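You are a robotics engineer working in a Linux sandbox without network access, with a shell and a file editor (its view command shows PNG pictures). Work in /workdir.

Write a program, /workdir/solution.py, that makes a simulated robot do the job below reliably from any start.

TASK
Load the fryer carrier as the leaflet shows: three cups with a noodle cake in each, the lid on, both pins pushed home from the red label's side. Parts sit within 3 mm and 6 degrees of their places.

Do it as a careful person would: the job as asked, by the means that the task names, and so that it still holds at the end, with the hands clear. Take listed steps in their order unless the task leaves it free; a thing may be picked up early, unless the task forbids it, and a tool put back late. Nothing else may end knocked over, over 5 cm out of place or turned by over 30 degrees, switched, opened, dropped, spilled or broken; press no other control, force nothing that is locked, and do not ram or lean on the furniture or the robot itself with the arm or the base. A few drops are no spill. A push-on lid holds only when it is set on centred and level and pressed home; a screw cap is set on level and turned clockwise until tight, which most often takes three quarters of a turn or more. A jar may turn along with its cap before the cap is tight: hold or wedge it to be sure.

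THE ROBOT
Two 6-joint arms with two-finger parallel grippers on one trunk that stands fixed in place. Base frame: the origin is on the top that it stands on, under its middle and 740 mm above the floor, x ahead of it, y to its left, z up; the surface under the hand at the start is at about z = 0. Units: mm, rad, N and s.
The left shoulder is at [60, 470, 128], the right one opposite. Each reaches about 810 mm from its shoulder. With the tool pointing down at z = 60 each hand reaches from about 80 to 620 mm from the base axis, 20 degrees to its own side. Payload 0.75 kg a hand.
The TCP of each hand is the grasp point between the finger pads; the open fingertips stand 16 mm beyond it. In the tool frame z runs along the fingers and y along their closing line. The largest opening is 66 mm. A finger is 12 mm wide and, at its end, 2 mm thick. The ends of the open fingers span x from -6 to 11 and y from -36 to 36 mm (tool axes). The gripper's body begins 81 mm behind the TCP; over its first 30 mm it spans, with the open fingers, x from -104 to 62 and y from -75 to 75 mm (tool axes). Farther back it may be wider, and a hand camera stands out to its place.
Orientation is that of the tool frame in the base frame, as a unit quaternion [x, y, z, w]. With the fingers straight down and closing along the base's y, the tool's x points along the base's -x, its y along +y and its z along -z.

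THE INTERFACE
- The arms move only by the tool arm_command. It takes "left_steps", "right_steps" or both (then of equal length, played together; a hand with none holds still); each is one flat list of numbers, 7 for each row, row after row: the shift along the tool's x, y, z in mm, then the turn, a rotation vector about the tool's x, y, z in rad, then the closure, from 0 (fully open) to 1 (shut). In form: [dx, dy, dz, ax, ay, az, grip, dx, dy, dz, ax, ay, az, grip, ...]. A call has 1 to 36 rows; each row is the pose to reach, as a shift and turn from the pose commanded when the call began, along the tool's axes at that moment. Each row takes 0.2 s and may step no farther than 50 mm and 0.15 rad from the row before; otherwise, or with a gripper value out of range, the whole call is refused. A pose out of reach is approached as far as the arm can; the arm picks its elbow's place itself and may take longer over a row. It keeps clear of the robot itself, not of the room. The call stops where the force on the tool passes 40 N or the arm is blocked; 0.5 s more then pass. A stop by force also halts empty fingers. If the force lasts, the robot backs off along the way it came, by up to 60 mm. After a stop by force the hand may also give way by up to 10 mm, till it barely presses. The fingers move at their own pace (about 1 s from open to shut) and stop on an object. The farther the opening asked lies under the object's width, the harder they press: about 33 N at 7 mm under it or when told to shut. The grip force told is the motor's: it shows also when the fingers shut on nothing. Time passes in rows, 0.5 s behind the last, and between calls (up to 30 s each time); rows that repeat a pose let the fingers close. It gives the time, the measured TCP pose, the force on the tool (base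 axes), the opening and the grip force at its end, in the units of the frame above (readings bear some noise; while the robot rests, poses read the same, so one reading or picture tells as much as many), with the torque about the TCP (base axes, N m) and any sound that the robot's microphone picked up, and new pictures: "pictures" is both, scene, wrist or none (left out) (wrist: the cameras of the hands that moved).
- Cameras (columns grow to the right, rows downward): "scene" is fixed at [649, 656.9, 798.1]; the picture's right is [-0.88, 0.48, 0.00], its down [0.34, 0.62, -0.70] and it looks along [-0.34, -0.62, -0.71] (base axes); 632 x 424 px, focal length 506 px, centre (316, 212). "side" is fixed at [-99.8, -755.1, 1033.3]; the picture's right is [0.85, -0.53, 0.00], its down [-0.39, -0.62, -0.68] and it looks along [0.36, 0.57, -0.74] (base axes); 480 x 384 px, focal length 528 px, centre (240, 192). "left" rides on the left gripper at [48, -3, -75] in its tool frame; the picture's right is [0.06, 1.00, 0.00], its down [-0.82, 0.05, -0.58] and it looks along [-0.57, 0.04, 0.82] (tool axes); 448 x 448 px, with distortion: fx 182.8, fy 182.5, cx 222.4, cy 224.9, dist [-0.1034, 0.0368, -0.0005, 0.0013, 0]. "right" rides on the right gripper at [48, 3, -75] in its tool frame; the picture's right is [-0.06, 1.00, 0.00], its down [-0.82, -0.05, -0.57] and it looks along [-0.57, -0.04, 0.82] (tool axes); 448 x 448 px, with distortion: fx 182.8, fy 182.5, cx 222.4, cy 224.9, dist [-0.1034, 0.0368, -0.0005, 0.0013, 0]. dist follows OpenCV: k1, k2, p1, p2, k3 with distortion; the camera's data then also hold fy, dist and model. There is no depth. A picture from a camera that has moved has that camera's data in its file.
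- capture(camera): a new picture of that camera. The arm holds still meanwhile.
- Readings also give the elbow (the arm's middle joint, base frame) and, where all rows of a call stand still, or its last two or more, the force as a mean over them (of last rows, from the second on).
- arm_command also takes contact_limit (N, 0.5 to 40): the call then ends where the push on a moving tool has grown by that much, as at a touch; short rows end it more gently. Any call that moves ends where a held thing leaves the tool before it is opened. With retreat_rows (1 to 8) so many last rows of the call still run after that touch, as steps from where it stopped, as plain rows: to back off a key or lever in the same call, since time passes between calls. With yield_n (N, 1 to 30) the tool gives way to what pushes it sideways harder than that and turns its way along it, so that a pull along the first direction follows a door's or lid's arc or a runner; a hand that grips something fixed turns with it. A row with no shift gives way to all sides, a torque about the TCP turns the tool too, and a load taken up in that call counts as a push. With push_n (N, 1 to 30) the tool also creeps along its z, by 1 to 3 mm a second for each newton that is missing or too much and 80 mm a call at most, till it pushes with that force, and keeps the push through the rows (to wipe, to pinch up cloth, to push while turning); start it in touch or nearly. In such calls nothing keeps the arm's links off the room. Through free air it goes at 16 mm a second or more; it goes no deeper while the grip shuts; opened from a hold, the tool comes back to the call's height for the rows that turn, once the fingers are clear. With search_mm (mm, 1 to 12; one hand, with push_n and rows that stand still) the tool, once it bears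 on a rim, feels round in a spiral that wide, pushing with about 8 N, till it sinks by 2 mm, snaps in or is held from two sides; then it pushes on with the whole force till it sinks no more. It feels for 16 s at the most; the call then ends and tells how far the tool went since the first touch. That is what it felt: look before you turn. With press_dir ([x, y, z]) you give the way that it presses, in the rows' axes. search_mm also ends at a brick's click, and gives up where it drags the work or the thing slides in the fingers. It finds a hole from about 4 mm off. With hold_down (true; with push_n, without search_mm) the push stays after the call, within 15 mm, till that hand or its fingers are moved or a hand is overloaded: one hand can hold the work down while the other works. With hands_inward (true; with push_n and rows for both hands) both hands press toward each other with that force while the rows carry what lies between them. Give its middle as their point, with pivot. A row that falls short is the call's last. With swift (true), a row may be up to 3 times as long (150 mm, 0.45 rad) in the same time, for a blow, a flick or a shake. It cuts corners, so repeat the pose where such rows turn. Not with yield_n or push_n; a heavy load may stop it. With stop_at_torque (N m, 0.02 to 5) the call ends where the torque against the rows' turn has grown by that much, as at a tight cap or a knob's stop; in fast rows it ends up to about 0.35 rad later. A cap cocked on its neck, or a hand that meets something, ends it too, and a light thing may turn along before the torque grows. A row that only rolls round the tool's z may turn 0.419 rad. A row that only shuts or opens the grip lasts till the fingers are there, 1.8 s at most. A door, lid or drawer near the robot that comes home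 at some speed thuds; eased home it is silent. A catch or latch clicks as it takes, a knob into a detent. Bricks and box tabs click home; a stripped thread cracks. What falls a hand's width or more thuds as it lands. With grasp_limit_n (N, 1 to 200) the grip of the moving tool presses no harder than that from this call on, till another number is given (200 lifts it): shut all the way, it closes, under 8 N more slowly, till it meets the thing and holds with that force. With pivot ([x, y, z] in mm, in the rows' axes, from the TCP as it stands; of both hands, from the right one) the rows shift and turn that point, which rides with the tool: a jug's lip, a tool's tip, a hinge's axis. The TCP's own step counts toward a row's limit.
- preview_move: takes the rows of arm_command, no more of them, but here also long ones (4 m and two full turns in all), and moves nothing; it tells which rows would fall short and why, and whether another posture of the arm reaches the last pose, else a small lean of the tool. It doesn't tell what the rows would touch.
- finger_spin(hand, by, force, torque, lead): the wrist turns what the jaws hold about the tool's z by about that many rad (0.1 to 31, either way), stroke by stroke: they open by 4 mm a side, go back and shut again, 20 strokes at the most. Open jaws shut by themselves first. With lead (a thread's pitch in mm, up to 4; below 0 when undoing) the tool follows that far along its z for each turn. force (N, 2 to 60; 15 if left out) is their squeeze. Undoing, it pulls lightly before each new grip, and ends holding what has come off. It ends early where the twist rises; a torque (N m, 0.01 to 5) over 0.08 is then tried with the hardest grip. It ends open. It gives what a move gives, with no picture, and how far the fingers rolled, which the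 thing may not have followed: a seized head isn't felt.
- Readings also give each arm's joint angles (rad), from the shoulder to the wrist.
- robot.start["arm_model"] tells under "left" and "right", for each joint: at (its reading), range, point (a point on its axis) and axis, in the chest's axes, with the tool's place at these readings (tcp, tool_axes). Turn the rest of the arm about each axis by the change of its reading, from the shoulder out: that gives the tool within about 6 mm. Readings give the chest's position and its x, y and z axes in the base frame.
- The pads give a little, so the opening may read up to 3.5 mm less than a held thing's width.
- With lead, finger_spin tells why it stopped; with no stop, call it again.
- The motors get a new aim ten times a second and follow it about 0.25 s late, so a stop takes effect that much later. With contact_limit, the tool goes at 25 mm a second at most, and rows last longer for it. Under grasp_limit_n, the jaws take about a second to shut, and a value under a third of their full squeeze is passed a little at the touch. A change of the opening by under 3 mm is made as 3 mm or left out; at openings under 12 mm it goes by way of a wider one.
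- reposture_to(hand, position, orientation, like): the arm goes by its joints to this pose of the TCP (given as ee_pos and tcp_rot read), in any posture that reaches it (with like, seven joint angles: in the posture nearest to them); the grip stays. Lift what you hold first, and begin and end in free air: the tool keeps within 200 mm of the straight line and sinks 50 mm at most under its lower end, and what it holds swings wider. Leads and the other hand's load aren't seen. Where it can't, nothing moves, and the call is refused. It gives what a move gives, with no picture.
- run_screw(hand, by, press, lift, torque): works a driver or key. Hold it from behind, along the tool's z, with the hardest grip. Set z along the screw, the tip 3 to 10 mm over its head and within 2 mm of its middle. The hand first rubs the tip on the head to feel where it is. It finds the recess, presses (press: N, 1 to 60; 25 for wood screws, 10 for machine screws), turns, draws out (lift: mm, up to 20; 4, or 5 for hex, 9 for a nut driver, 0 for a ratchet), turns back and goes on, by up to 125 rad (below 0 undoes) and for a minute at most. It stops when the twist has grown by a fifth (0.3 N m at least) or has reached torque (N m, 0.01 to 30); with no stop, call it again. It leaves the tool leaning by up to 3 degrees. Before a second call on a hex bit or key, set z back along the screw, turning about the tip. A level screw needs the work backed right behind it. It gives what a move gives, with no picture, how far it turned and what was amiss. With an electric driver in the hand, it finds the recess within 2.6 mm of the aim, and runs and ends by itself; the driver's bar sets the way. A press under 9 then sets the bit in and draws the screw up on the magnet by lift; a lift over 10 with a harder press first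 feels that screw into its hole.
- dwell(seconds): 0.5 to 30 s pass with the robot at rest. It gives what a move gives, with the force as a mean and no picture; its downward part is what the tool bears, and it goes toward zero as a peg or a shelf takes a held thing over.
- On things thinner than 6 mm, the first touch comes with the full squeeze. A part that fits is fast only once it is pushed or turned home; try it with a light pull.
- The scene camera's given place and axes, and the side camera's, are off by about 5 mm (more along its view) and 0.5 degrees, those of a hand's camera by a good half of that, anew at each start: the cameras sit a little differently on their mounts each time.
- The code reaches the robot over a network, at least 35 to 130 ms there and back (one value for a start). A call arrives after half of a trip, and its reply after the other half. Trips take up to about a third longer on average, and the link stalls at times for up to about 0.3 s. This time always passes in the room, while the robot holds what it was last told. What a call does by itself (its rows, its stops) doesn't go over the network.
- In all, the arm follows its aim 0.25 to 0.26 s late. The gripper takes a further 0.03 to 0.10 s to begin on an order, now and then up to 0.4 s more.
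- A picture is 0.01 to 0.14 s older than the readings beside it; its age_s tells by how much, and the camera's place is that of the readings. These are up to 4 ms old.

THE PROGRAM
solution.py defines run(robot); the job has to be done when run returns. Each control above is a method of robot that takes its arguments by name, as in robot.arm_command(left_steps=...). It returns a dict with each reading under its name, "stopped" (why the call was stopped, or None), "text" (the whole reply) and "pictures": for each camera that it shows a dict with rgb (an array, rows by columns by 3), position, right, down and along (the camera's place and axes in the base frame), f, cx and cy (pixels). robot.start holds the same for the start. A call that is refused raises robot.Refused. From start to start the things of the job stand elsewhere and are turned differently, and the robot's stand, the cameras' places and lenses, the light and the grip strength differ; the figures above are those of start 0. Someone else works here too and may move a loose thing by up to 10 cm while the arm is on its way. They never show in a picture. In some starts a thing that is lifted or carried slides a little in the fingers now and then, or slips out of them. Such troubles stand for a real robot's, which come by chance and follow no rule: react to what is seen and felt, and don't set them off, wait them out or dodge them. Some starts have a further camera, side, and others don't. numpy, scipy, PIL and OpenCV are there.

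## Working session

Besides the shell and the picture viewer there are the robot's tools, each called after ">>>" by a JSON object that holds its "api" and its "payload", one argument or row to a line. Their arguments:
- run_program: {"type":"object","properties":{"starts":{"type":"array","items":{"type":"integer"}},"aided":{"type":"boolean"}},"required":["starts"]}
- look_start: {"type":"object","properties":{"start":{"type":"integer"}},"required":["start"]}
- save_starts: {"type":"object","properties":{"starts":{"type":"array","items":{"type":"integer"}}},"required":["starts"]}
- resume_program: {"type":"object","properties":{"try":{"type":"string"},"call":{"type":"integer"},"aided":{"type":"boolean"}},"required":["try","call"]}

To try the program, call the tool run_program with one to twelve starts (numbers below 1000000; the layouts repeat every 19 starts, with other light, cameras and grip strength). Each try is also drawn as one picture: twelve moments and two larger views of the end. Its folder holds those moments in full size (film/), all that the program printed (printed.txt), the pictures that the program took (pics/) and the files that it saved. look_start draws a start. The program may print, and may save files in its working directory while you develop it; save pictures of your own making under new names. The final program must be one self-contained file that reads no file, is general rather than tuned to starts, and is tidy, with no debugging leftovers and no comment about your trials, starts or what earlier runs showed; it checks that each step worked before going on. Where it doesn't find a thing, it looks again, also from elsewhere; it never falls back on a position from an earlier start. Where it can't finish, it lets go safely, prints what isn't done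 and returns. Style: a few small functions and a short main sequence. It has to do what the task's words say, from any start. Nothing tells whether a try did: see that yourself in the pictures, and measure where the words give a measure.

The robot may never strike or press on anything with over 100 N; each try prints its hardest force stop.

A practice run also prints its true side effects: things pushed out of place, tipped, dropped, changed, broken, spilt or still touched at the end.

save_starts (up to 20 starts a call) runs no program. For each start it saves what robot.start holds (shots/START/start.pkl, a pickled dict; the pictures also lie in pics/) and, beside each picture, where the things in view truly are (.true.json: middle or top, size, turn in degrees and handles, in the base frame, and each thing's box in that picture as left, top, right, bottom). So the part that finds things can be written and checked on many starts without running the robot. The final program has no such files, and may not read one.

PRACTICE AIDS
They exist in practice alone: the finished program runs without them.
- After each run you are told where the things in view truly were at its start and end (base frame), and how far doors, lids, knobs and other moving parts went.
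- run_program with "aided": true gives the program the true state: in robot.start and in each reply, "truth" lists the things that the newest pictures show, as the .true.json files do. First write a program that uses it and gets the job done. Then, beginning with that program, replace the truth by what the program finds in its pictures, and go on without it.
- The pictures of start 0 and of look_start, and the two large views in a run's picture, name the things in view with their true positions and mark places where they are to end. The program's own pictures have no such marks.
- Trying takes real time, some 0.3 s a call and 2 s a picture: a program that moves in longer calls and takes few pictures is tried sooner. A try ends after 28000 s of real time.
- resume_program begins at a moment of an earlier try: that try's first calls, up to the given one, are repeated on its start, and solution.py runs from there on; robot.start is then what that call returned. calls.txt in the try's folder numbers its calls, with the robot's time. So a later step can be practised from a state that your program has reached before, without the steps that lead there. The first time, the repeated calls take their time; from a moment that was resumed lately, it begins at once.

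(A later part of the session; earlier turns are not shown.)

```bash
cd /workdir && wc -l src/*.py dev.py && cat build.sh && cat src/p0_geometry.py src/p1_shapes.py
```

```text
   82 src/p0_geometry.py
  201 src/p1_shapes.py
  190 src/p2_view.py
   72 src/p3_belief.py
  171 src/p4_arm.py
  154 src/p5_cell.py
   59 src/p6_search.py
  198 src/p7_moves.py
  235 src/p8_job.py
   96 dev.py
 1458 total
#!/bin/bash
cd /workdir; cat src/p*.py "$@" > solution.py; python3 -c "import ast;ast.parse(open('solution.py').read())"
"""Load the fryer carrier: three cups, a cake in each, the lid, both pins.

Every part is a wire model that is fitted to the edges in the pictures. The fits feed one
Kalman filter, which holds the parts' places and the errors of the arms and their cameras.
Units are mm and rad; poses are 4 x 4 matrices.
"""
import collections
import functools
import itertools

import cv2
import numpy as np
from numpy.linalg import inv, norm
from scipy.spatial.distance import cdist
from scipy.spatial.transform import Rotation

RANDOM = np.random.default_rng(0)


class Setback(Exception):
    """A step did not work out."""


# ---------------------------------------------------------------- poses

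def frame(shift=(0, 0, 0), turn=(0, 0, 0)):
    pose = np.eye(4)
    pose[:3, :3] = cv2.Rodrigues(np.array(turn, float))[0]
    pose[:3, 3] = shift
    return pose


def flat(x, y, z=0, yaw=0):
    return frame((x, y, z), (0, 0, yaw))


def twist(step):
    return frame(step[:3], step[3:])


def turn_of(pose):
    return Rotation.from_matrix(pose[:3, :3]).as_rotvec()


def step_of(pose):
    return np.r_[pose[:3, 3], turn_of(pose)]


def gap_between(pose, start):
    """Shift and turn from start to pose, in the outer frame's axes."""
    return np.r_[pose[:3, 3] - start[:3, 3], turn_of(pose @ inv(start))]


def carry(pose, points):
    return np.asarray(points) @ pose[:3, :3].T + pose[:3, 3]


def raised(pose, height):
    return flat(0, 0, height) @ pose


def yaw_of(pose):
    return np.arctan2(pose[1, 0], pose[0, 0])


def spread(shift, degrees):
    """Covariance of a pose that is unsure by so many mm and degrees along and about each axis."""
    return np.diag(np.r_[np.broadcast_to(shift, 3), np.radians(np.broadcast_to(degrees, 3))] ** 2)


def moved_spread(pose, cov):
    """A covariance of steps in a thing's own frame, as one of steps in the outer frame."""
    turn = pose[:3, :3]
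    change = np.block([[turn, np.cross(pose[:3, 3], turn.T).T], [np.zeros((3, 3)), turn]])
    return change @ cov @ change.T


def hand_down(point, yaw, pitch=0):
    """Fingers down at a point, the camera looking along yaw, the tips swung forward by pitch."""
    return flat(*point, yaw) @ frame(turn=(0, np.pi - pitch, 0))


# ---------------------------------------------------------------- shapes
# An outline is an array of short strokes: the middle of each, then its direction times its length.

WELLS, POSTS = (-68, 0, 68), (-112, 112)
FLOOR, DECK, POST_TOP, HOLE = 7.6, 23, 79.4, 67.5
CUP_HEIGHT, CAKE_HEIGHT, PIN_HEAD, PIN_TIP = 46, 36, 12, 46
RIM, SHANK = FLOOR + CUP_HEIGHT, PIN_TIP - PIN_HEAD
FINGER = np.array([(15.4, 20.9, -23.4), (8.4, 0.27, 16.1), (-1.55, 0.07, 15.4), (-27, 7.1, -53.9)])


def path(corners, stroke=3.0):
    parts = []
    for a, b in itertools.pairwise(np.array(corners, float)):
        count = max(1, round(norm(b - a) / stroke))
        middles = a + np.outer((np.arange(count) + 0.5) / count, b - a)
        parts.append(np.c_[middles, np.tile((b - a) / count, (count, 1))])
    return np.vstack(parts)


def rectangle(x, y, z, half_x, half_y, stroke=3.0):
    signs = ((1, 1), (1, -1), (-1, -1), (-1, 1), (1, 1))
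    return path([(x + a * half_x, y + b * half_y, z) for a, b in signs], stroke)


def circle(centre, radius, axis=(0, 0, 1), count=56):
    u = np.cross(axis, (0, 1, 0)) / norm(axis)
    v = np.cross(axis, u) / norm(axis)
    angle = np.arange(count)[:, None] * 2 * np.pi / count
    return np.c_[centre + radius * (np.cos(angle) * u + np.sin(angle) * v),
                 2 * np.pi * radius / count * (np.cos(angle) * v - np.sin(angle) * u)]


def flanks(a, b, radius, eye, end_radius=None):
    """The two lines that bound a rod as seen from eye."""
    a, b = np.array(a, float), np.array(b, float)
    axis = (b - a) / norm(b - a)
    toward = eye - a - axis * ((eye - a) @ axis)
    cos = min(radius / norm(toward), 0.99)
    toward /= norm(toward)
    sides = [cos * toward + s * np.sqrt(1 - cos ** 2) * np.cross(axis, toward) for s in (-1, 1)]
    return np.vstack([path([a + radius * s, b + (end_radius or radius) * s], 2.5) for s in sides])


def rod(a, b, radius, eye):
    parts = [flanks(a, b, radius, eye)]
    for end, outward in ((a, np.subtract(a, b)), (b, np.subtract(b, a))):
        rim = circle(np.array(end), radius, outward, round(2 * radius))
        sight = eye - rim[:, :3]
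        parts.append(rim[(sight @ outward > 0) | ((sight * (rim[:, :3] - end)).sum(1) > 0)])
    return np.vstack(parts)


def block(x, y, half_x, half_y, low, high):
    return (x - half_x, y - half_y, low), (x + half_x, y + half_y, high)


def drum(radius, low, high, x=0, y=0):
    return [block(x, y, radius * np.cos(a), radius * np.sin(a), low, high) for a in (0.3, 0.62, 0.95, 1.27)]


def hidden(points, eye, blocks, margin):
    """Which points have one of the blocks, grown by margin, between them and the eye."""
    blocks = np.array(blocks, float)[:, :, None]
    sight = eye - points + 1e-9
    a, b = (blocks[:, 0] - margin - points) / sight, (blocks[:, 1] + margin - points) / sight
    enter, leave = np.minimum(a, b).max(2), np.maximum(a, b).min(2)
    return ((leave > np.maximum(enter, 0)) & (enter < 1)).any(0)


def distance_to(points, blocks):
    blocks = np.array(blocks, float)[:, :, None]
    beyond = np.maximum(blocks[:, 0] - points, points - blocks[:, 1])
    return (norm(np.maximum(beyond, 0), axis=2) + np.minimum(beyond.max(2), 0)).min(0)


def corners_of(blocks, spacing=35):
    grids = [itertools.product(*[np.linspace(a, b, int((b - a) / spacing) + 2) for a, b in zip(*one)])
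             for one in blocks]
    return np.array([point for grid in grids for point in grid])


def unhidden(outline, eye, blocks):
    return outline[~hidden(outline[:, :3], eye, blocks, -0.15)]


CARRIER_BODY = [block(0, 0, 42, 130, FLOOR - 3, FLOOR), block(0, 0, 42, 104.2, FLOOR, DECK),
                *[block(0, y, 8, 8, FLOOR, POST_TOP - 4.2) for y in POSTS],
                *[block(0, y, 5.1, 5.1, FLOOR, POST_TOP) for y in POSTS]]
CARRIER_HANDLE = [block(80, 0, 38, 42, 10, 35), block(133, 0, 22, 12, 27, 67), block(170, 0, 20, 12, 48, 86)]
KNOB = [block(0, 0, 7.7, 28.7, 4, 31)]
HAND = [block(0, 0, 12, 25, -20, 16), block(0, 0, 28, 45, -81, -20), block(0, 0, 65, 75, -220, -81)]


def carrier_outline(eye):
    """x runs from the label's side to the handle, y along the wells."""
    plate = rectangle(0, 0, FLOOR, 42, 130)
    parts = [plate[abs(plate[:, 1]) > 104], rectangle(0, 0, DECK, 42, 104.2),
             rod((116.4, 0, 38), (183.3, 0, 75.7), 12.1, eye)]
    parts += [circle(np.array((0, y, DECK)), 28.6) for y in WELLS]
    for y in POSTS:
        side = np.sign(y)
        parts += [rectangle(0, y, POST_TOP, 5.1, 5.1, 2), rectangle(0, y, POST_TOP - 4.2, 8, 8, 2),
                  flanks((42, 40 * side, 13), (73.5, 40 * side, 13), 2, eye),
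                  flanks((73.5, 40 * side, 13), (116.4, 12 * side, 38), 2, eye)]
        for x in (-8, 8):
            parts.append(circle(np.array((x, y, HOLE)), 3.3, (1, 0, 0), 14))
            parts += [path([(x, y + d, FLOOR), (x, y + d, POST_TOP - 4.2)]) for d in (-8, 8)]
    return unhidden(np.vstack(parts), eye, CARRIER_BODY)


def cup_outline(eye):
    top = np.array((0, 0, CUP_HEIGHT))
    foot, floor = circle(np.array((0, 0, 1.5)), 27.3), circle(np.array((0, 0, 3.5)), 24.8)
    through_top = floor[:, :2] + (eye[:2] - floor[:, :2]) * (CUP_HEIGHT - 3.5) / (eye[2] - 3.5)
    parts = [circle(top, 28.1), circle(top, 25.8), floor[norm(through_top, axis=1) < 24.5],
             foot[(foot[:, :2] * (eye[:2] - foot[:, :2])).sum(1) > 0]]
    if norm(eye[:2]) > 35:
        parts.append(flanks((0, 0, 3), (0, 0, 42), 28.1, eye))
    return np.vstack(parts)


def cake_outline(eye):
    """Only what bounds the cake against its ground: it has no sharp edges of its own."""
    top, foot = circle(np.array((0, 0, 32)), 22.5), circle(np.array((0, 0, 2.5)), 20.5)
    facing = (top[:, :2] * (eye[:2] - top[:, :2])).sum(1) > 0
    sides = [flanks((0, 0, 2.5), (0, 0, 32), 20.5, eye, 22.5)] if facing.any() else []
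    return np.vstack([top[~facing], foot[facing], *sides])


def lid_outline(eye):
    """y runs along the lid."""
    parts = [rectangle(0, 0, 4, 31.9, 129), rectangle(0, 0, 4, 24.6, 93.8), rectangle(0, 0, 31, 7.7, 28.7, 2),
             rectangle(0, 0, 5.5, 7.7, 28.7, 2), *[rectangle(0, y, 4, 9, 9, 2) for y in POSTS]]
    parts += [path([(x, y, 5.5), (x, y, 31)]) for x in (-7.7, 7.7) for y in (-28.7, 28.7)]
    return unhidden(np.vstack(parts), eye, KNOB)


def pin_outline(eye):
    """x runs from the middle of the eight-sided head to the tip."""
    angle = np.pi / 8 + np.arange(9) * np.pi / 4
    corner = 9.6 * np.c_[0 * angle, np.cos(angle), np.sin(angle)]
    facing = ((eye - corner[:8]) * (corner[:8] + corner[1:])).sum(1) > 0
    half = np.array((PIN_HEAD - 0.3, 0, 0))
    shank = np.vstack([flanks(half, (PIN_TIP - 5, 0, 0), 2.7, eye),
                       flanks((PIN_TIP - 5, 0, 0), (PIN_TIP, 0, 0), 2.7, eye, 0.8),
                       path([(PIN_TIP, -0.8, 0), (PIN_TIP, 0.8, 0)])])
    parts = [unhidden(shank, eye, [block(0, 0, PIN_HEAD, 8, -8, 8)])]
    for k in range(8):
        if facing[k] or facing[k - 1]:
            parts.append(path([corner[k] - half, corner[k] + half], 2.5))
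        parts += [path(corner[k:k + 2] + s * half, 2.5) for s in (-1, 1) if facing[k] != (s * eye[0] > PIN_HEAD)]
    return np.vstack(parts)


def dish_outline(eye):
    return rectangle(0, 0, 16, 124, 94, 6)


def leaflet_outline(eye):
    return path([(-96, -210, 0), (-96, 210, 0), (39, 210, 265), (39, -210, 265), (-96, -210, 0)], 8)


def finger_outline(gap):
    ridge, tip, heel, root = FINGER
    one = path([0.6 * ridge + 0.4 * tip, tip, heel, 0.15 * heel + 0.85 * root], 1.5) + (0, gap / 2, 0, 0, 0, 0)
    return np.vstack([one, one * (1, -1, 1, 1, -1, 1)])


@functools.cache
def hand_points(gap):
    """Points on the outside of the gripper, in its tool frame."""
    ridge, tip, heel, root = FINGER
    rims = path([(27, 30, -50), ridge, tip + (0, 2, 0), heel + (0, 2, 0), (-12, 20, -23), (-27, 30, -54)], 8)
    one = np.vstack([rims, path([(25, 7, -45), tip, heel, root], 8)])[:, :3] + (0, gap / 2, 0)
    body = corners_of([((-104, -75, -111), (62, 75, -81)), ((30, -22, -95), (70, 22, -65))], 22)
    return np.vstack([one, one * (1, -1, 1), body])


class Kind:
    """A sort of thing. It looks the same at so many turns round its upright; mark is a point of its colour."""

    def __init__(self, name, outline, blocks, turns, mark=(0, 0, 0), colour=None, rest=0.0):
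        self.name, self.outline, self.blocks, self.turns = name, outline, blocks, turns
        self.mark, self.colour, self.rest = np.array(mark, float), colour, rest
        self.layer = "yellow" if outline is cake_outline else "plain"
        self.points = corners_of(blocks)
        self.radius = norm(self.points, axis=1).max()


ROUND = 24
CARRIER = Kind("carrier", carrier_outline, CARRIER_BODY + CARRIER_HANDLE, 1, (150, 0, 57), "red")
CUP = Kind("cup", cup_outline, drum(28, 0, CUP_HEIGHT), ROUND)
CAKE = Kind("cake", cake_outline, drum(22.5, 0, CAKE_HEIGHT), ROUND, (0, 0, 20), "yellow", 4)
LID = Kind("lid", lid_outline, KNOB + [block(0, 0, 32, 129, 0, 4)], 2, (0, 0, 22), "red")
PIN = Kind("pin", pin_outline, [block(0, 0, PIN_HEAD, 9, -9, 9), block(29, 0, 17, 2.7, -2.7, 2.7)], 1,
           colour="yellow", rest=9)
DISH = Kind("dish", dish_outline, [block(0, 0, 125, 95, 0, 3), *[block(x, 0, 3, 95, 0, 16) for x in (-122, 122)],
                                   *[block(0, y, 125, 3, 0, 16) for y in (-92, 92)]], 2)
LEAFLET = Kind("leaflet", leaflet_outline,
               [block(z / 3.9, 0, 96 - z / 3.9, 210, z, z + 27) for z in range(0, 260, 27)], 1)
```

```bash
cd /workdir && cat src/p2_view.py src/p3_belief.py
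```

```text
# ---------------------------------------------------------------- pictures

def given_pose(picture):
    pose = np.eye(4)
    pose[:3] = np.array([picture[key] for key in ("right", "down", "along", "position")]).T
    return twist(step_of(pose))


def white_balance(picture):
    """Gains that turn the table, the greenest of what a camera sees on its plane, into a set grey."""
    view = View(picture)
    points = carry(inv(view.given), [(x, y, 0) for x in range(100, 550, 10) for y in range(-450, 450, 10)])
    cells = view.cells(points[view.shows(points)])
    greenness = -view.lab[cells][:, 1]
    return 165 / np.median(picture["rgb"][cells][greenness >= np.percentile(greenness, 60)], axis=0)


class View:
    """One picture, and fits of outlines to its edges. Poses here are in the camera's frame."""

    def __init__(self, picture, arm=None, gains=1.0):
        self.picture, self.arm, self.given = picture, arm, given_pose(picture)
        self.size = np.array(picture["rgb"].shape[1::-1])
        self.lab = cv2.cvtColor(np.float32(picture["rgb"] / 255), cv2.COLOR_RGB2Lab)
        self.balanced = cv2.cvtColor(np.float32(picture["rgb"] / 255 * gains / max(np.max(gains), 1)), cv2.COLOR_RGB2Lab)
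        self.joints = arm.joints if arm else None
        self.masked = self.finger_mask() if arm else np.zeros(self.size[::-1], bool)
        self.cache = {}

    def camera(self, state=None):
        return self.arm.tool(self.joints, state) @ self.arm.mount(state) if self.arm else self.given

    def project(self, points):
        lens = self.picture
        depth = np.maximum(points[..., 2], 1)
        x, y = points[..., 0] / depth, points[..., 1] / depth
        k1, k2, p1, p2 = (float(k) for k in lens.get("dist", np.zeros(5))[:4])
        r = np.minimum(x * x + y * y, 6)
        bulge = 1 + k1 * r + k2 * r * r
        u = lens["f"] * (x * bulge + 2 * p1 * x * y + p2 * (r + 2 * x * x)) + lens["cx"]
        v = lens.get("fy", lens["f"]) * (y * bulge + 2 * p2 * x * y + p1 * (r + 2 * y * y)) + lens["cy"]
        return np.stack([u, v], -1)

    def cells(self, points):
        """Rows and columns of the points' pixels; what is outside lands on the border."""
        pixel = np.clip(self.project(points) + 0.5, 0, self.size - 1).astype(int)
        return pixel[..., 1], pixel[..., 0]

    def shows(self, points):
        pixel = self.project(points)
        inside = (points[..., 2] > 15) & (pixel > 3).all(-1) & (pixel < self.size - 4).all(-1)
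        return inside & ~self.masked[self.cells(points)]

    def finger_mask(self):
        mask = np.zeros(self.size[::-1], np.uint8)
        mask[340:] = 1
        ridge, tip, heel, root = FINGER
        blade = [tip, heel, root, (10, 40, -65), 1.4 * ridge - 0.4 * tip, tip]
        knuckle = [root, (26, 7, -42), (26, 30, -42), (28, 33, -52), (25, 50, -65), root]
        for corners, side in itertools.product((blade, knuckle), (-1, 1)):
            points = (path(corners)[:, :3] + (0, self.arm.gap / 2, 0)) * (1, side, 1)
            pixels = self.project(carry(inv(self.arm.mount()), points))
            cv2.fillPoly(mask, [np.clip(pixels, -2000, 2000).astype(np.int32)], 1)
        return cv2.dilate(mask, np.ones((9, 9), np.uint8)) > 0

    def colour(self, name):
        """From 0 to 1: how yellow, as noodles and brass are, or how red each pixel is."""
        light, a, b = cv2.split(cv2.GaussianBlur(self.balanced, (0, 0), 0.7))
        strength = b - 0.6 * abs(a - 4) if name == "yellow" else 0.5 * (a - abs(b - 0.5 * a)) - 4
        return np.clip((strength / (light + 25) - 0.025) / 0.17, 0, 1)

    def gradients(self, layer):
        if layer not in self.cache:
            if layer == "yellow":
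                solid = cv2.morphologyEx(self.colour(layer), cv2.MORPH_CLOSE, np.ones((5, 5), np.uint8))
                image = cv2.GaussianBlur(cv2.merge([solid * 30] * 3), (0, 0), 2)
            else:
                image = cv2.GaussianBlur(self.lab * np.float32([1, 2, 1.2]), (0, 0), 0.6)
            self.cache[layer] = [cv2.Sobel(image, cv2.CV_32F, k, 1 - k, scale=1 / 8) for k in (1, 0)]
        return self.cache[layer]

    def edge_map(self, layer, blur):
        """For each pixel and each of 12 directions: how much an edge runs nearby, beyond mere clutter."""
        if (layer, 0) not in self.cache:
            gx, gy = self.gradients(layer)
            xx, xy, yy = (cv2.GaussianBlur(g.sum(2), (0, 0), 0.7) for g in (gx * gx, gx * gy, gy * gy))
            angle, size = np.arctan2(2 * xy, xx - yy) / 2, np.sqrt(np.hypot(xx - yy, 2 * xy))
            v, u = np.indices(size.shape, np.float32)
            beside = [cv2.remap(size, u + s * np.cos(angle), v + s * np.sin(angle), cv2.INTER_LINEAR)
                      for s in (-1, 1)]
            edge = (size >= np.maximum(*beside)) * (size > 0.7) * ~self.masked * size ** 2 / (size ** 2 + 4)
            away = angle[..., None] - np.arange(12, dtype=np.float32) * np.pi / 12
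            self.cache[layer, 0] = edge[..., None] * np.exp(5 * np.cos(2 * away) - 5)
        if (layer, blur) not in self.cache:
            near = np.tanh(cv2.GaussianBlur(self.cache[layer, 0], (0, 0), blur) * 3 * blur)
            near -= 0.7 * near.mean(2, keepdims=True) + 0.1
            near[self.masked] = near[[0, -1]] = near[:, [0, -1]] = 0
            self.cache[layer, blur] = near
        return self.cache[layer, blur]

    def strokes(self, pose, outline):
        """The strokes in the picture: points, pixels, normals, lengths, and how a step moves them."""
        points = carry(pose, outline[:, :3])
        pixels = self.project(points)
        along = (self.project(points + 0.05 * outline[:, 3:] @ pose[:3, :3].T) - pixels) / 0.05
        lengths = norm(along, axis=1) + 1e-9
        normals = np.c_[-along[:, 1], along[:, 0]] / lengths[:, None]
        slope = np.stack([((self.project(points + 0.05 * e) - pixels) * normals).sum(1) / 0.05
                          for e in np.eye(3)], 1)
        return points, pixels, normals, np.minimum(lengths, 6), np.c_[slope, np.cross(points, slope)]

    def edges_across(self, layer, pixels, normals, span):
        """Offsets and strengths of the edges that each normal crosses."""
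        offsets = np.arange(-span, span + 0.1, 0.5)
        across = 0
        for aside in (-1.2, 0, 1.2):
            at = (pixels + aside * normals[:, ::-1] * (1, -1))[:, None] + offsets[:, None] * normals[:, None]
            gx, gy = (cv2.remap(g, at.astype(np.float32), None, cv2.INTER_CUBIC) for g in self.gradients(layer))
            across = across + (gx * normals[:, None, :1] + gy * normals[:, None, 1:]) / 3
        size = norm(across, axis=2)
        a, b, c = size[:, :-2], size[:, 1:-1], size[:, 2:]
        peak = (b > a) & (b >= c) & (b > 0.6)
        return offsets[1:-1] + peak * (a - c) / np.minimum(a - 2 * b + c, -1e-6) / 4, peak * b ** 2 / (b ** 2 + 4)

    def rough_poses(self, outline, layer, guess, cov):
        """The best few poses of a random search around the guess."""
        outline = outline[self.shows(carry(guess, outline[:, :3]))]
        if len(outline) < 10:
            return []
        points, _, normals, _, slopes = self.strokes(guess, outline[::1 + len(outline) // 220])
        direction = np.round(np.arctan2(normals[:, 1], normals[:, 0]) / np.pi * 12).astype(int) % 12
        motion, prior = slopes.T @ slopes / len(slopes), inv(cov)

        def merit(steps, blur):
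            turned = points @ Rotation.from_rotvec(steps[:, 3:]).as_matrix().transpose(0, 2, 1)
            cells = self.cells((turned + steps[:, None, :3]).astype(np.float32))
            return self.edge_map(layer, blur)[(*cells, direction)].mean(1) - 0.004 * (steps @ prior * steps).sum(1)

        steps, seeds = RANDOM.multivariate_normal(np.zeros(6), cov, 3000), [np.zeros(6)]
        for step in steps[np.argsort(-merit(steps, 4))[:300]]:
            if len(seeds) < 12 and all((step - seed) @ motion @ (step - seed) > 9 for seed in seeds):
                seeds.append(step)
        seeds = np.array(seeds)
        for blur in (4, 4, 2.5, 2.5, 2.5, 1.5, 1.5, 1.5):
            scatter = np.linalg.cholesky(inv(motion * 8 / blur ** 2 + 4 * prior))
            trials = seeds[:, None] + RANDOM.normal(size=(len(seeds), 50, 6)) @ scatter.T
            trials[:, 0] = seeds
            merits = merit(trials.reshape(-1, 6), blur).reshape(len(seeds), -1)
            seeds = trials[np.arange(len(seeds)), merits.argmax(1)]
        return [twist(seeds[k]) @ guess for k in np.argsort(-merits.max(1))[:3]]

    def polish(self, outline_at, layer, pose, guess, cov):
        fit, prior = Fit(guess), inv(cov)
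        ragged = 2.2 * self.picture["f"] / norm(guess[:3, 3]) if layer == "yellow" else 0
        for blur in np.hypot((2, 1.4, 1, 0.8, 0.8), ragged):
            outline = outline_at(pose)
            outline = outline[self.shows(carry(pose, outline[:, :3]))]
            if len(outline) < 10:
                return Fit(guess)
            _, pixels, normals, lengths, slopes = self.strokes(pose, outline)
            offsets, strengths = self.edges_across(layer, pixels, normals, int(3 * blur + 2))
            step, so_far = np.zeros(6), step_of(pose @ inv(guess))
            for _ in range(6):
                pull = strengths * np.exp(-0.5 * ((offsets - (slopes @ step)[:, None]) / blur) ** 2)
                total = pull.sum(1) + 1e-9
                support = total / (total + 0.25)
                weighed = slopes.T * support * lengths / (20 * blur ** 2)
                fit.information, evidence = weighed @ slopes, weighed @ ((pull * offsets).sum(1) / total)
                step = np.linalg.solve(4 * fit.information + prior, 4 * evidence - prior @ so_far)
            pose = twist(step) @ pose
        so_far = step_of(pose @ inv(guess))
        fit.pose, fit.evidence = pose, evidence - fit.information @ step
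        fit.length, fit.score = lengths.sum(), support @ lengths / lengths.sum()
        fit.merit = fit.score - 0.004 * so_far @ prior @ so_far
        return fit

    def fit(self, outline_at, layer, guess, cov):
        """Fit an outline, given as a function of the pose, near a guess of known covariance."""
        starts = [guess] + self.rough_poses(outline_at(guess), layer, guess, cov)
        return max((self.polish(outline_at, layer, pose, guess, cov) for pose in starts), key=lambda f: f.merit)


class Fit:
    """A fitted pose, the share of the outline that lies on edges, and what the edges tell of the pose."""

    def __init__(self, pose):
        self.pose, self.score, self.merit, self.length = pose, 0.0, -1.0, 0.0
        self.information, self.evidence = np.zeros((6, 6)), np.zeros(6)


# ---------------------------------------------------------------- what is known

class Belief:
    """A Kalman filter over the errors of the arms and the places of the things."""

    def __init__(self):
        self.state, self.cov = np.zeros(0), np.zeros((0, 0))

    def add(self, mean, deviation):
        slot = len(self.state) + np.arange(len(mean))
        self.state, self.cov = np.r_[self.state, mean], np.pad(self.cov, (0, len(mean)))
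        self.loosen(slot, deviation)
        return slot

    def loosen(self, slot, deviation):
        self.cov[slot, slot] += np.square(deviation)

    def reset(self, slot, mean):
        self.state[slot] = mean
        self.cov[slot] = self.cov[:, slot] = 0

    def slopes(self, seen, slots, state):
        """How the pose that seen(state) predicts moves with the state."""
        back, slopes = inv(seen(state)), np.zeros((6, len(state)))
        for k in slots:
            slopes[:, k] = step_of(seen(state + 1e-3 * (np.arange(len(state)) == k)) @ back) / 1e-3
        return slopes

    def expected_spread(self, seen, slots, noise):
        slopes = self.slopes(seen, slots, self.state)
        return slopes @ self.cov @ slopes.T + noise

    def learn(self, seen, slots, noise, fit):
        state = self.state
        for _ in range(3):
            slopes = self.slopes(seen, slots, state)
            expected = slopes @ self.cov @ slopes.T + noise
            surprise = step_of(fit.pose @ inv(seen(state))) + slopes @ (state - self.state)
            gain = self.cov @ slopes.T @ inv(fit.information @ expected + np.eye(6))
            state = self.state + gain @ (fit.information @ surprise + fit.evidence)
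        cov = self.cov - gain @ fit.information @ slopes @ self.cov
        self.state, self.cov = state, (cov + cov.T) / 2


class Thing:
    """A thing that lies level on its own, rides in a hand, or sits in the carrier."""

    def __init__(self, belief, kind):
        self.belief, self.kind = belief, kind
        self.slot = belief.add(np.zeros(3), np.zeros(3))
        self.found, self.holder, self.seat = False, None, None

    def put(self, pose, shift, degrees):
        self.found, self.holder, self.seat = True, None, None
        self.belief.reset(self.slot, (*pose[:2, 3], yaw_of(pose)))
        self.loosen(shift, degrees)

    def loosen(self, shift, degrees):
        self.belief.loosen(self.slot, (shift, shift, np.radians(degrees) * (self.kind.turns < ROUND)))

    def attach(self, holder, seat):
        self.holder, self.seat = holder, seat

    def lose(self):
        self.found, self.holder, self.seat = False, None, None

    def pose(self, state=None):
        if self.holder:
            return self.holder.pose() @ self.seat
        x, y, yaw = (self.belief.state if state is None else state)[self.slot]
        return flat(x, y, self.kind.rest, yaw)
```

```bash
cd /workdir && cat src/p4_arm.py src/p5_cell.py src/p6_search.py
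```

```text
# ---------------------------------------------------------------- arms

JOINTS = [0, 1, 3, 4, 5, 6]
STRETCH = 585
OPEN = 66.0


class Arm:
    """Kinematics with the learnt errors, and moves that allow for the joints' friction."""

    def __init__(self, cell, side):
        self.cell, self.side, self.belief = cell, side, cell.belief
        model, chest = cell.reply["arm_model"][side], np.array(cell.reply["chest position"])
        self.zero = np.array(model["at"])[JOINTS]
        self.limits = np.array(model["range"])[JOINTS] + (0.1, -0.1)
        self.pivots = np.array(model["point"])[JOINTS] + chest
        self.axes = np.array([axis / norm(axis) for axis in np.array(model["axis"])[JOINTS]])
        self.rest = frame(model["tcp"] + chest, turn_of(np.array(model["tool_axes"]).T))
        self.shoulder, self.wrist_length = self.pivots[1], norm(self.rest[:3, 3] - self.pivots[4])
        self.given_mount = inv(self.chain(self.joints)[0]) @ given_pose(cell.reply["pictures"][side])
        degrees = np.radians([1, 1.2, 1.2, 3, 3, 3] + [0.35] * 6 + [0.4] * 3)
        self.slot = self.belief.add(np.zeros(21), np.r_[degrees, 3, 3, 3, np.radians([0.3] * 3)])
        self.play, self.opening, self.load, self.bracing = np.zeros(6), OPEN, None, False

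    @property
    def joints(self):
        return np.array(self.cell.reply[self.side + "_joint angles"])[JOINTS]

    @property
    def gap(self):
        return self.cell.reply[self.side + "_finger_gap"]

    def chain(self, joints):
        """The ideal arm's tool pose, its Jacobian, and a point on each joint's axis."""
        pose, axes, pivots = np.eye(4), [], []
        for axis, pivot, angle in zip(self.axes, self.pivots, joints - self.zero):
            axes.append(pose[:3, :3] @ axis)
            pivots.append(carry(pose, pivot))
            joint = frame(turn=axis * angle)
            joint[:3, 3] = pivot - joint[:3, :3] @ pivot
            pose = pose @ joint
        pose = pose @ self.rest
        return pose, np.vstack([np.cross(axes, pose[:3, 3] - pivots).T, np.transpose(axes)]), pivots

    def error(self, joints, state=None):
        """How far the joints truly stand from their readings: offset, scale and sag."""
        learnt = (self.belief.state if state is None else state)[self.slot]
        error = learnt[:6] + learnt[6:12] * (joints - (1, 0.3, 1.3, 0, 1.5, 0.5))
        error[[1, 2, 4]] += learnt[12:15] * np.sin(np.cumsum(joints[[1, 2, 4]]))
        return error

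    def tool(self, joints, state=None):
        return self.chain(joints + self.error(joints, state))[0]

    def pose(self):
        return self.tool(self.joints)

    def mount(self, state=None):
        return self.given_mount @ twist((self.belief.state if state is None else state)[self.slot[15:]])

    def hull(self, joints, gap):
        """Spheres around the hand and the forearm: a centre and a radius each."""
        tool, _, pivots = self.chain(joints + self.error(joints))
        hand = carry(tool, hand_points(round(gap)))
        links = path([pivots[2], pivots[4], carry(tool, (0, 0, -115))], 35)[:, :3]
        return np.vstack([np.c_[hand, np.zeros(len(hand))], np.c_[links, np.full(len(links), 42)]])

    def stretch(self, pose):
        return norm(carry(pose, (0, 0, -self.wrist_length)) - self.shoulder)

    def bearing(self, point):
        return np.arctan2(point[1] - self.shoulder[1], point[0] - self.shoulder[0])

    def lean_into_reach(self, pose):
        """The pose with its fingers swung outward just enough to be reached."""
        bearing = self.bearing(pose[:3, 3])
        axis = np.array((np.sin(bearing), -np.cos(bearing), 0))
        for lean in np.radians(np.arange(0, 60, 0.5)):
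            leaning = frame(turn=axis * lean) @ pose
            leaning[:3, 3] = pose[:3, 3]
            if self.stretch(leaning) <= STRETCH:
                return leaning
        return pose

    def solve(self, pose, near=None):
        """Joint readings that bring the tool to the pose, or None."""
        pose = self.lean_into_reach(pose)
        joints = np.array((self.bearing(pose[:3, 3]) * self.axes[0, 2], 0.2, 1.4, 0, 1.5, 0))
        if near is None:
            joints[5] = step_of(inv(self.chain(joints)[0]) @ pose)[5] * np.sign(self.chain(joints)[1][5, 5]) * -1
        else:
            joints = near + self.error(near)
        for _ in range(25):
            reached, jacobian, _ = self.chain(joints)
            step = np.linalg.solve(jacobian, gap_between(pose, reached))
            joints = joints + step * min(1, 0.4 / (abs(step).max() + 1e-12))
            if abs(step).max() < 1e-4:
                if near is None:
                    joints[5] = (joints[5] + np.pi) % (2 * np.pi) - np.pi
                joints = joints - self.error(joints - self.error(joints))
                return joints if (joints > self.limits[:, 0]).all() and (joints < self.limits[:, 1]).all() else None
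        return None

    def softness(self, joints):
        """How far the command lies beyond the joints: by their sag, and either way by their friction."""
        lever = abs(self.chain(joints)[1][2, 1]) / 300
        return np.array([(0, 15 - 17 * lever, 0, 0, -4, 0), (2.2, 6.5 + 7.5 * lever, 8, 2.5, 3.5, 3.5)]) / 1000

    def send(self, rows, **options):
        closure = float(np.clip(1 - self.opening / OPEN, 0, 1))
        numbers = [float(number) for row in rows for number in (*row, closure)]
        self.cell.reply = self.cell.robot.arm_command(**{self.side + "_steps": numbers}, **options)
        return self.cell.reply["stopped"]

    def follow(self, course, **options):
        """Run through joint readings, a row each."""
        while course:
            start = before = self.joints
            play, (sag, friction) = self.play, self.softness(start)
            back, rows = inv(self.chain(start + sag + play * friction)[0]), []
            while course and len(rows) < 34 and (not rows or norm(rows[-1][3:]) < 2.4):
                joints, course = course[0], course[1:]
                play, (sag, friction) = np.clip(play + (joints - before) / 0.0012, -1, 1), self.softness(joints)
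                target = step_of(back @ self.chain(joints + sag + play * friction)[0])
                last, before = rows[-1] if rows else np.zeros(6), joints
                parts = int(max(norm((target - last)[:3]) / 48, norm((target - last)[3:]) / 0.145)) + 1
                rows += list(np.linspace(last, target, parts + 1)[1:])
            stopped = self.send(rows + rows[-1:], **options)
            moved, short = self.joints - start, (before - self.joints) / friction
            slid = (abs(moved) > 0.0025) & (moved * play > 0)
            self.play = np.clip(play + short * np.where(slid, 0.4, 1), -1, 1)
            self.belief.loosen(self.slot[:6], np.radians(0.06) * np.sqrt(abs(moved)))
            if stopped:
                self.play = np.zeros(6)
                raise Setback(f"the {self.side} arm {stopped}")

    def slide(self, pose, pace=12.0, **options):
        """Go straight to the pose, by pace mm a row."""
        start, course = self.pose(), [self.joints]
        way = gap_between(pose, start)
        count = int(max(norm(way[:3]) / pace, norm(way[3:]) / 0.1)) + 1
        for share in np.arange(1, count + 1) / count:
            between = frame(turn=share * way[3:]) @ start
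            between[:3, 3] = start[:3, 3] + share * way[:3]
            course.append(self.solve(between, course[-1]))
            if course[-1] is None:
                raise Setback("the way is out of reach")
        self.follow(course[1:], **options)

    def settle(self, pose, within, tries=8, point=(0, 0, 0)):
        """Go to the pose until a point of the tool is off by less than within, given along each base axis."""
        pose = self.lean_into_reach(pose)
        for _ in range(tries):
            miss = carry(pose, point) - carry(self.pose(), point)
            if norm(miss / within) < 1 and norm(gap_between(pose, self.pose())[3:]) < 0.025:
                return True
            self.slide(pose)
        return False

    def rise(self, height, pace=15.0):
        """Go straight up to a height."""
        pose = raised(self.pose(), height - self.pose()[2, 3])
        for _ in range(3):
            if self.pose()[2, 3] < height - 12:
                self.slide(pose, pace)

    def set_fingers(self, opening, force=200):
        self.opening = opening
        self.send([np.zeros(6)] * 4, grasp_limit_n=force)


# ---------------------------------------------------------------- the robot and its table

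CRUISE, DRAWN_IN = 165, (-0.45, 2.0, 1.59)
GOOD = 0.5


def fit_noise(kind, pose):
    """What a fit may be off by although the outline lies on the edges. A cake's size tells little of its distance."""
    noise = spread(0.3, 0.1) + moved_spread(pose, spread((0.1, 0.1, 0.4), (0.2, 0.2, 0.05)))
    if kind is CAKE:
        sight = np.r_[carry(pose, (0, 0, CAKE_HEIGHT / 2)), 0, 0, 0]
        noise += 0.04 * np.outer(sight, sight) + moved_spread(pose, spread(0.7, (3, 3, 0)))
    return noise


def room_between(spheres, others):
    """The room between two arms' hulls, less a margin."""
    return (cdist(spheres[:, :3], others[:, :3]) - spheres[:, 3:] - others[:, 3]).min() - 15


class Cell:
    """The robot, its latest reply, and the things around it."""

    def __init__(self, robot):
        self.robot, self.reply, self.belief = robot, robot.start, Belief()
        self.arms = [Arm(self, side) for side in ("left", "right")]
        self.fixed_cameras = [name for name in ("scene", "side") if name in robot.start["pictures"]]
        self.gains = {name: white_balance(picture) for name, picture in robot.start["pictures"].items()}
        self.fixtures = drum(44, 0, 85) + drum(25, 0, 800)
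        for arm in self.arms:
            self.fixtures += drum(105, 0, 22, *arm.shoulder[:2]) + drum(70, 0, 90, *arm.shoulder[:2])
        kinds = [CARRIER, LEAFLET, LID, DISH, *[CAKE] * 3, *[CUP] * 3, *[PIN] * 2]
        self.things = [Thing(self.belief, kind) for kind in kinds]
        self.carrier, _, self.lid = self.things[:3]

    def known(self, kind=None):
        return [thing for thing in self.things if thing.found and kind in (None, thing.kind)
                and (thing.holder is not self.carrier or self.carrier.found)]

    def other(self, arm):
        return self.arms[arm is self.arms[0]]

    def capture(self, camera):
        arm = camera if isinstance(camera, Arm) else None
        name = arm.side if arm else camera
        return View(self.robot.capture(camera=name)["pictures"][name], arm, self.gains[name])

    def outline_of(self, thing, view):
        """The thing's outline as a function of its pose in the view, less what other things hide."""
        camera = view.camera()
        others = [(inv(other.pose()) @ camera, other.kind.blocks) for other in self.known() if other is not thing]
        others += [(inv(arm.pose()) @ camera, HAND) for arm in self.arms if arm is not view.arm]

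        def outline_at(pose):
            outline = thing.kind.outline(inv(pose)[:3, 3])
            for to_other, blocks in others:
                outline = outline[~hidden(carry(to_other @ pose, outline[:, :3]), to_other[:3, 3], blocks, 1.0)]
            return outline
        return outline_at

    def observe(self, view, thing, shift=4, degrees=2):
        """Fit a loose thing that may have moved by so much, and learn from it; False if it isn't seen."""
        def seen(state):
            return inv(view.camera(state)) @ thing.pose(state)

        slots, guess = np.r_[view.arm.slot, thing.slot], seen(self.belief.state)
        noise = fit_noise(thing.kind, guess)
        still = self.belief.expected_spread(seen, slots, noise)
        moved = still + moved_spread(guess, spread((shift, shift, 0), (0, 0, degrees)))
        fit = view.fit(self.outline_of(thing, view), thing.kind.layer, guess, moved)
        if fit.score < GOOD or fit.length < 60:
            return False
        told = fit.information @ step_of(fit.pose @ inv(guess)) + fit.evidence
        if told @ (inv(inv(moved) + fit.information) - inv(inv(still) + fit.information)) @ told > 10:
            thing.loosen(2 * shift, 2 * degrees)
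        self.belief.learn(seen, slots, noise, fit)
        return True

    def measure(self, view, thing, pose, cov):
        """Fit a thing near a pose in the base frame; returns the fitted pose and its score."""
        camera = view.camera()
        guess = inv(camera) @ pose
        moved, noise = moved_spread(guess, cov), fit_noise(thing.kind, guess)
        fit = view.fit(self.outline_of(thing, view), thing.kind.layer, guess, moved + noise)
        step = moved @ inv(moved + noise) @ step_of(fit.pose @ inv(guess))
        return camera @ twist(step) @ guess, fit.score if fit.length > 60 else 0.0

    def clearance(self, spheres, ignore=()):
        """The least room between some spheres and what stands on the table."""
        points, radii = spheres[:, :3], spheres[:, 3]
        rooms = [60, (distance_to(points, self.fixtures) - radii).min()]
        for thing in self.known():
            local = carry(inv(thing.pose()), points)
            if thing not in ignore and (norm(local, axis=1) - radii).min() < thing.kind.radius + 60:
                rooms.append((distance_to(local, thing.kind.blocks) - radii).min())
        return min(rooms)

    def room_on(self, arm, course):
        """The least room that the arm and its load have along a course of joint readings."""
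        other, rooms = self.other(arm), []
        for joints in course:
            spheres = arm.hull(joints, arm.gap)
            if arm.load:
                load = carry(arm.tool(joints) @ arm.load.seat, arm.load.kind.points)
                spheres = np.vstack([spheres, np.c_[load, np.zeros(len(load))]])
            rooms += [self.clearance(spheres, [arm.load]), room_between(spheres, other.hull(other.joints, other.gap))]
        return min(rooms)

    def travel(self, arm, pose):
        """Go over the things to a pose high above the table, drawing in as far as the way needs."""
        arm.rise(CRUISE - 10, 25)
        start, goal = arm.joints, arm.solve(pose)
        if goal is None:
            raise Setback("a place is out of reach")
        sweep = abs(goal - start)
        count = int(max(sweep[:3].max() / 0.06, (sweep[5] + sweep[0]) / 0.11, sweep.max() / 0.11)) + 2
        shares = (1 - np.cos(np.arange(1, count + 1) / count * np.pi)) / 2
        enough = min(20, self.room_on(arm, [start, goal]) - 3)
        options = []
        for draw_in in (min(0.3, 0.3 * sweep[0]), 0.5, 0.8, 1):
            course = [start + share * (goal - start) for share in shares]
            for joints, share in zip(course, shares):
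                joints[[1, 2, 4]] += draw_in * np.sin(np.pi * share) * (DRAWN_IN - joints[[1, 2, 4]])
            options.append((self.room_on(arm, course[::2]), course))
            if options[-1][0] > enough:
                break
        arm.follow(max(options, key=lambda option: option[0])[1])

    def park(self, arm):
        pose = hand_down((arm.shoulder[0] + 250, arm.shoulder[1], 230), 0)
        if norm(gap_between(pose, arm.pose())[:3]) > 40:
            self.travel(arm, pose)

    def go_above(self, arm, pose):
        """Bring the arm over a pose, with the other arm out of the way unless it holds the carrier."""
        if not self.other(arm).bracing:
            self.park(self.other(arm))
        self.travel(arm, raised(pose, max(CRUISE - pose[2, 3], 0)))


def find_fingers(cell, arm, view):
    """Learn where the camera sits on the hand from the fingers' outline."""
    def seen(state):
        return inv(arm.mount(state))

    view.masked[:] = False
    outline, noise = finger_outline(arm.gap), spread(0.3, 0.02)
    cov = cell.belief.expected_spread(seen, arm.slot, noise)
    fit = view.fit(lambda pose: outline, "plain", seen(None), cov)
    if fit.score > 0.65:
        cell.belief.learn(seen, arm.slot, noise, fit)
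    return fit.score > 0.65


# ---------------------------------------------------------------- finding things

# Bearing from the left shoulder, radius and the camera's heading; the right arm mirrors them.
LOOKOUTS = ((-0.95, 380, -0.5), (-1.45, 270, -2.5), (-0.55, 430, 0.1), (-0.1, 370, -0.2), (-0.3, 240, -1.7))
# Back from the carrier, aside of it, height, heading and pitch.
CALIBRATION = ((30, 0, 200, 0, 0), (10, 30, 150, 1.2, 0), (10, -30, 150, -1.2, 0), (110, 0, 145, 0, 0.3),
               (50, 0, 145, 0.4, -0.1))


def lookout(arm, bearing, radius, heading, height=310):
    return flat(*arm.shoulder[:2], 0, bearing) @ frame((radius, 0, height), (0, -0.25, 0)) \
        @ hand_down((0, 0, 0), heading - bearing)


def look_around(cell, arms):
    """Pictures of the whole table, from places that differ a little each time."""
    views = []
    for arm in arms:
        side = np.sign(arm.shoulder[1])
        for bearing, radius, heading in LOOKOUTS + RANDOM.uniform(-1, 1, (len(LOOKOUTS), 3)) * (0.05, 15, 0.2):
            cell.go_above(arm, lookout(arm, side * bearing, radius, side * heading))
            views.append(cell.capture(arm))
        cell.park(arm)
    return views + [cell.capture(name) for name in cell.fixed_cameras]


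def identify(cell, views, kinds=None):
    pass


def find_missing(cell, views=(), kinds=(CARRIER, CUP, CAKE, LID, PIN)):
    """Look, and look again from elsewhere, until all things of these kinds are found."""
    for rounds_left in (2, 1, 0):
        identify(cell, views, kinds)
        missing = {thing.kind.name for thing in cell.things if not thing.found and thing.kind in kinds}
        if not missing:
            return
        if rounds_left:
            views = look_around(cell, cell.arms)
    raise Setback("not found: " + ", ".join(sorted(missing)))


def calibrate(cell, arm):
    """Learn the arm's errors by looking at the carrier from several sides."""
    seen = 0
    for back, aside, height, heading, pitch in CALIBRATION:
        centre = cell.carrier.pose()[:3, 3]
        radius = min(norm((centre - arm.shoulder)[:2]), 570) - back
        pose = flat(*arm.shoulder[:2], 0, arm.bearing(centre)) @ hand_down((radius, aside, height), heading, pitch)
        joints = arm.solve(pose)
        if joints is not None and cell.clearance(arm.hull(joints, OPEN)) > 25:
            cell.park(cell.other(arm))
            cell.travel(arm, pose)
            seen += cell.observe(cell.capture(arm), cell.carrier, 1, 0.5)
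    if seen < 3:
        cell.carrier.lose()
        raise Setback("the carrier is not seen well")
```

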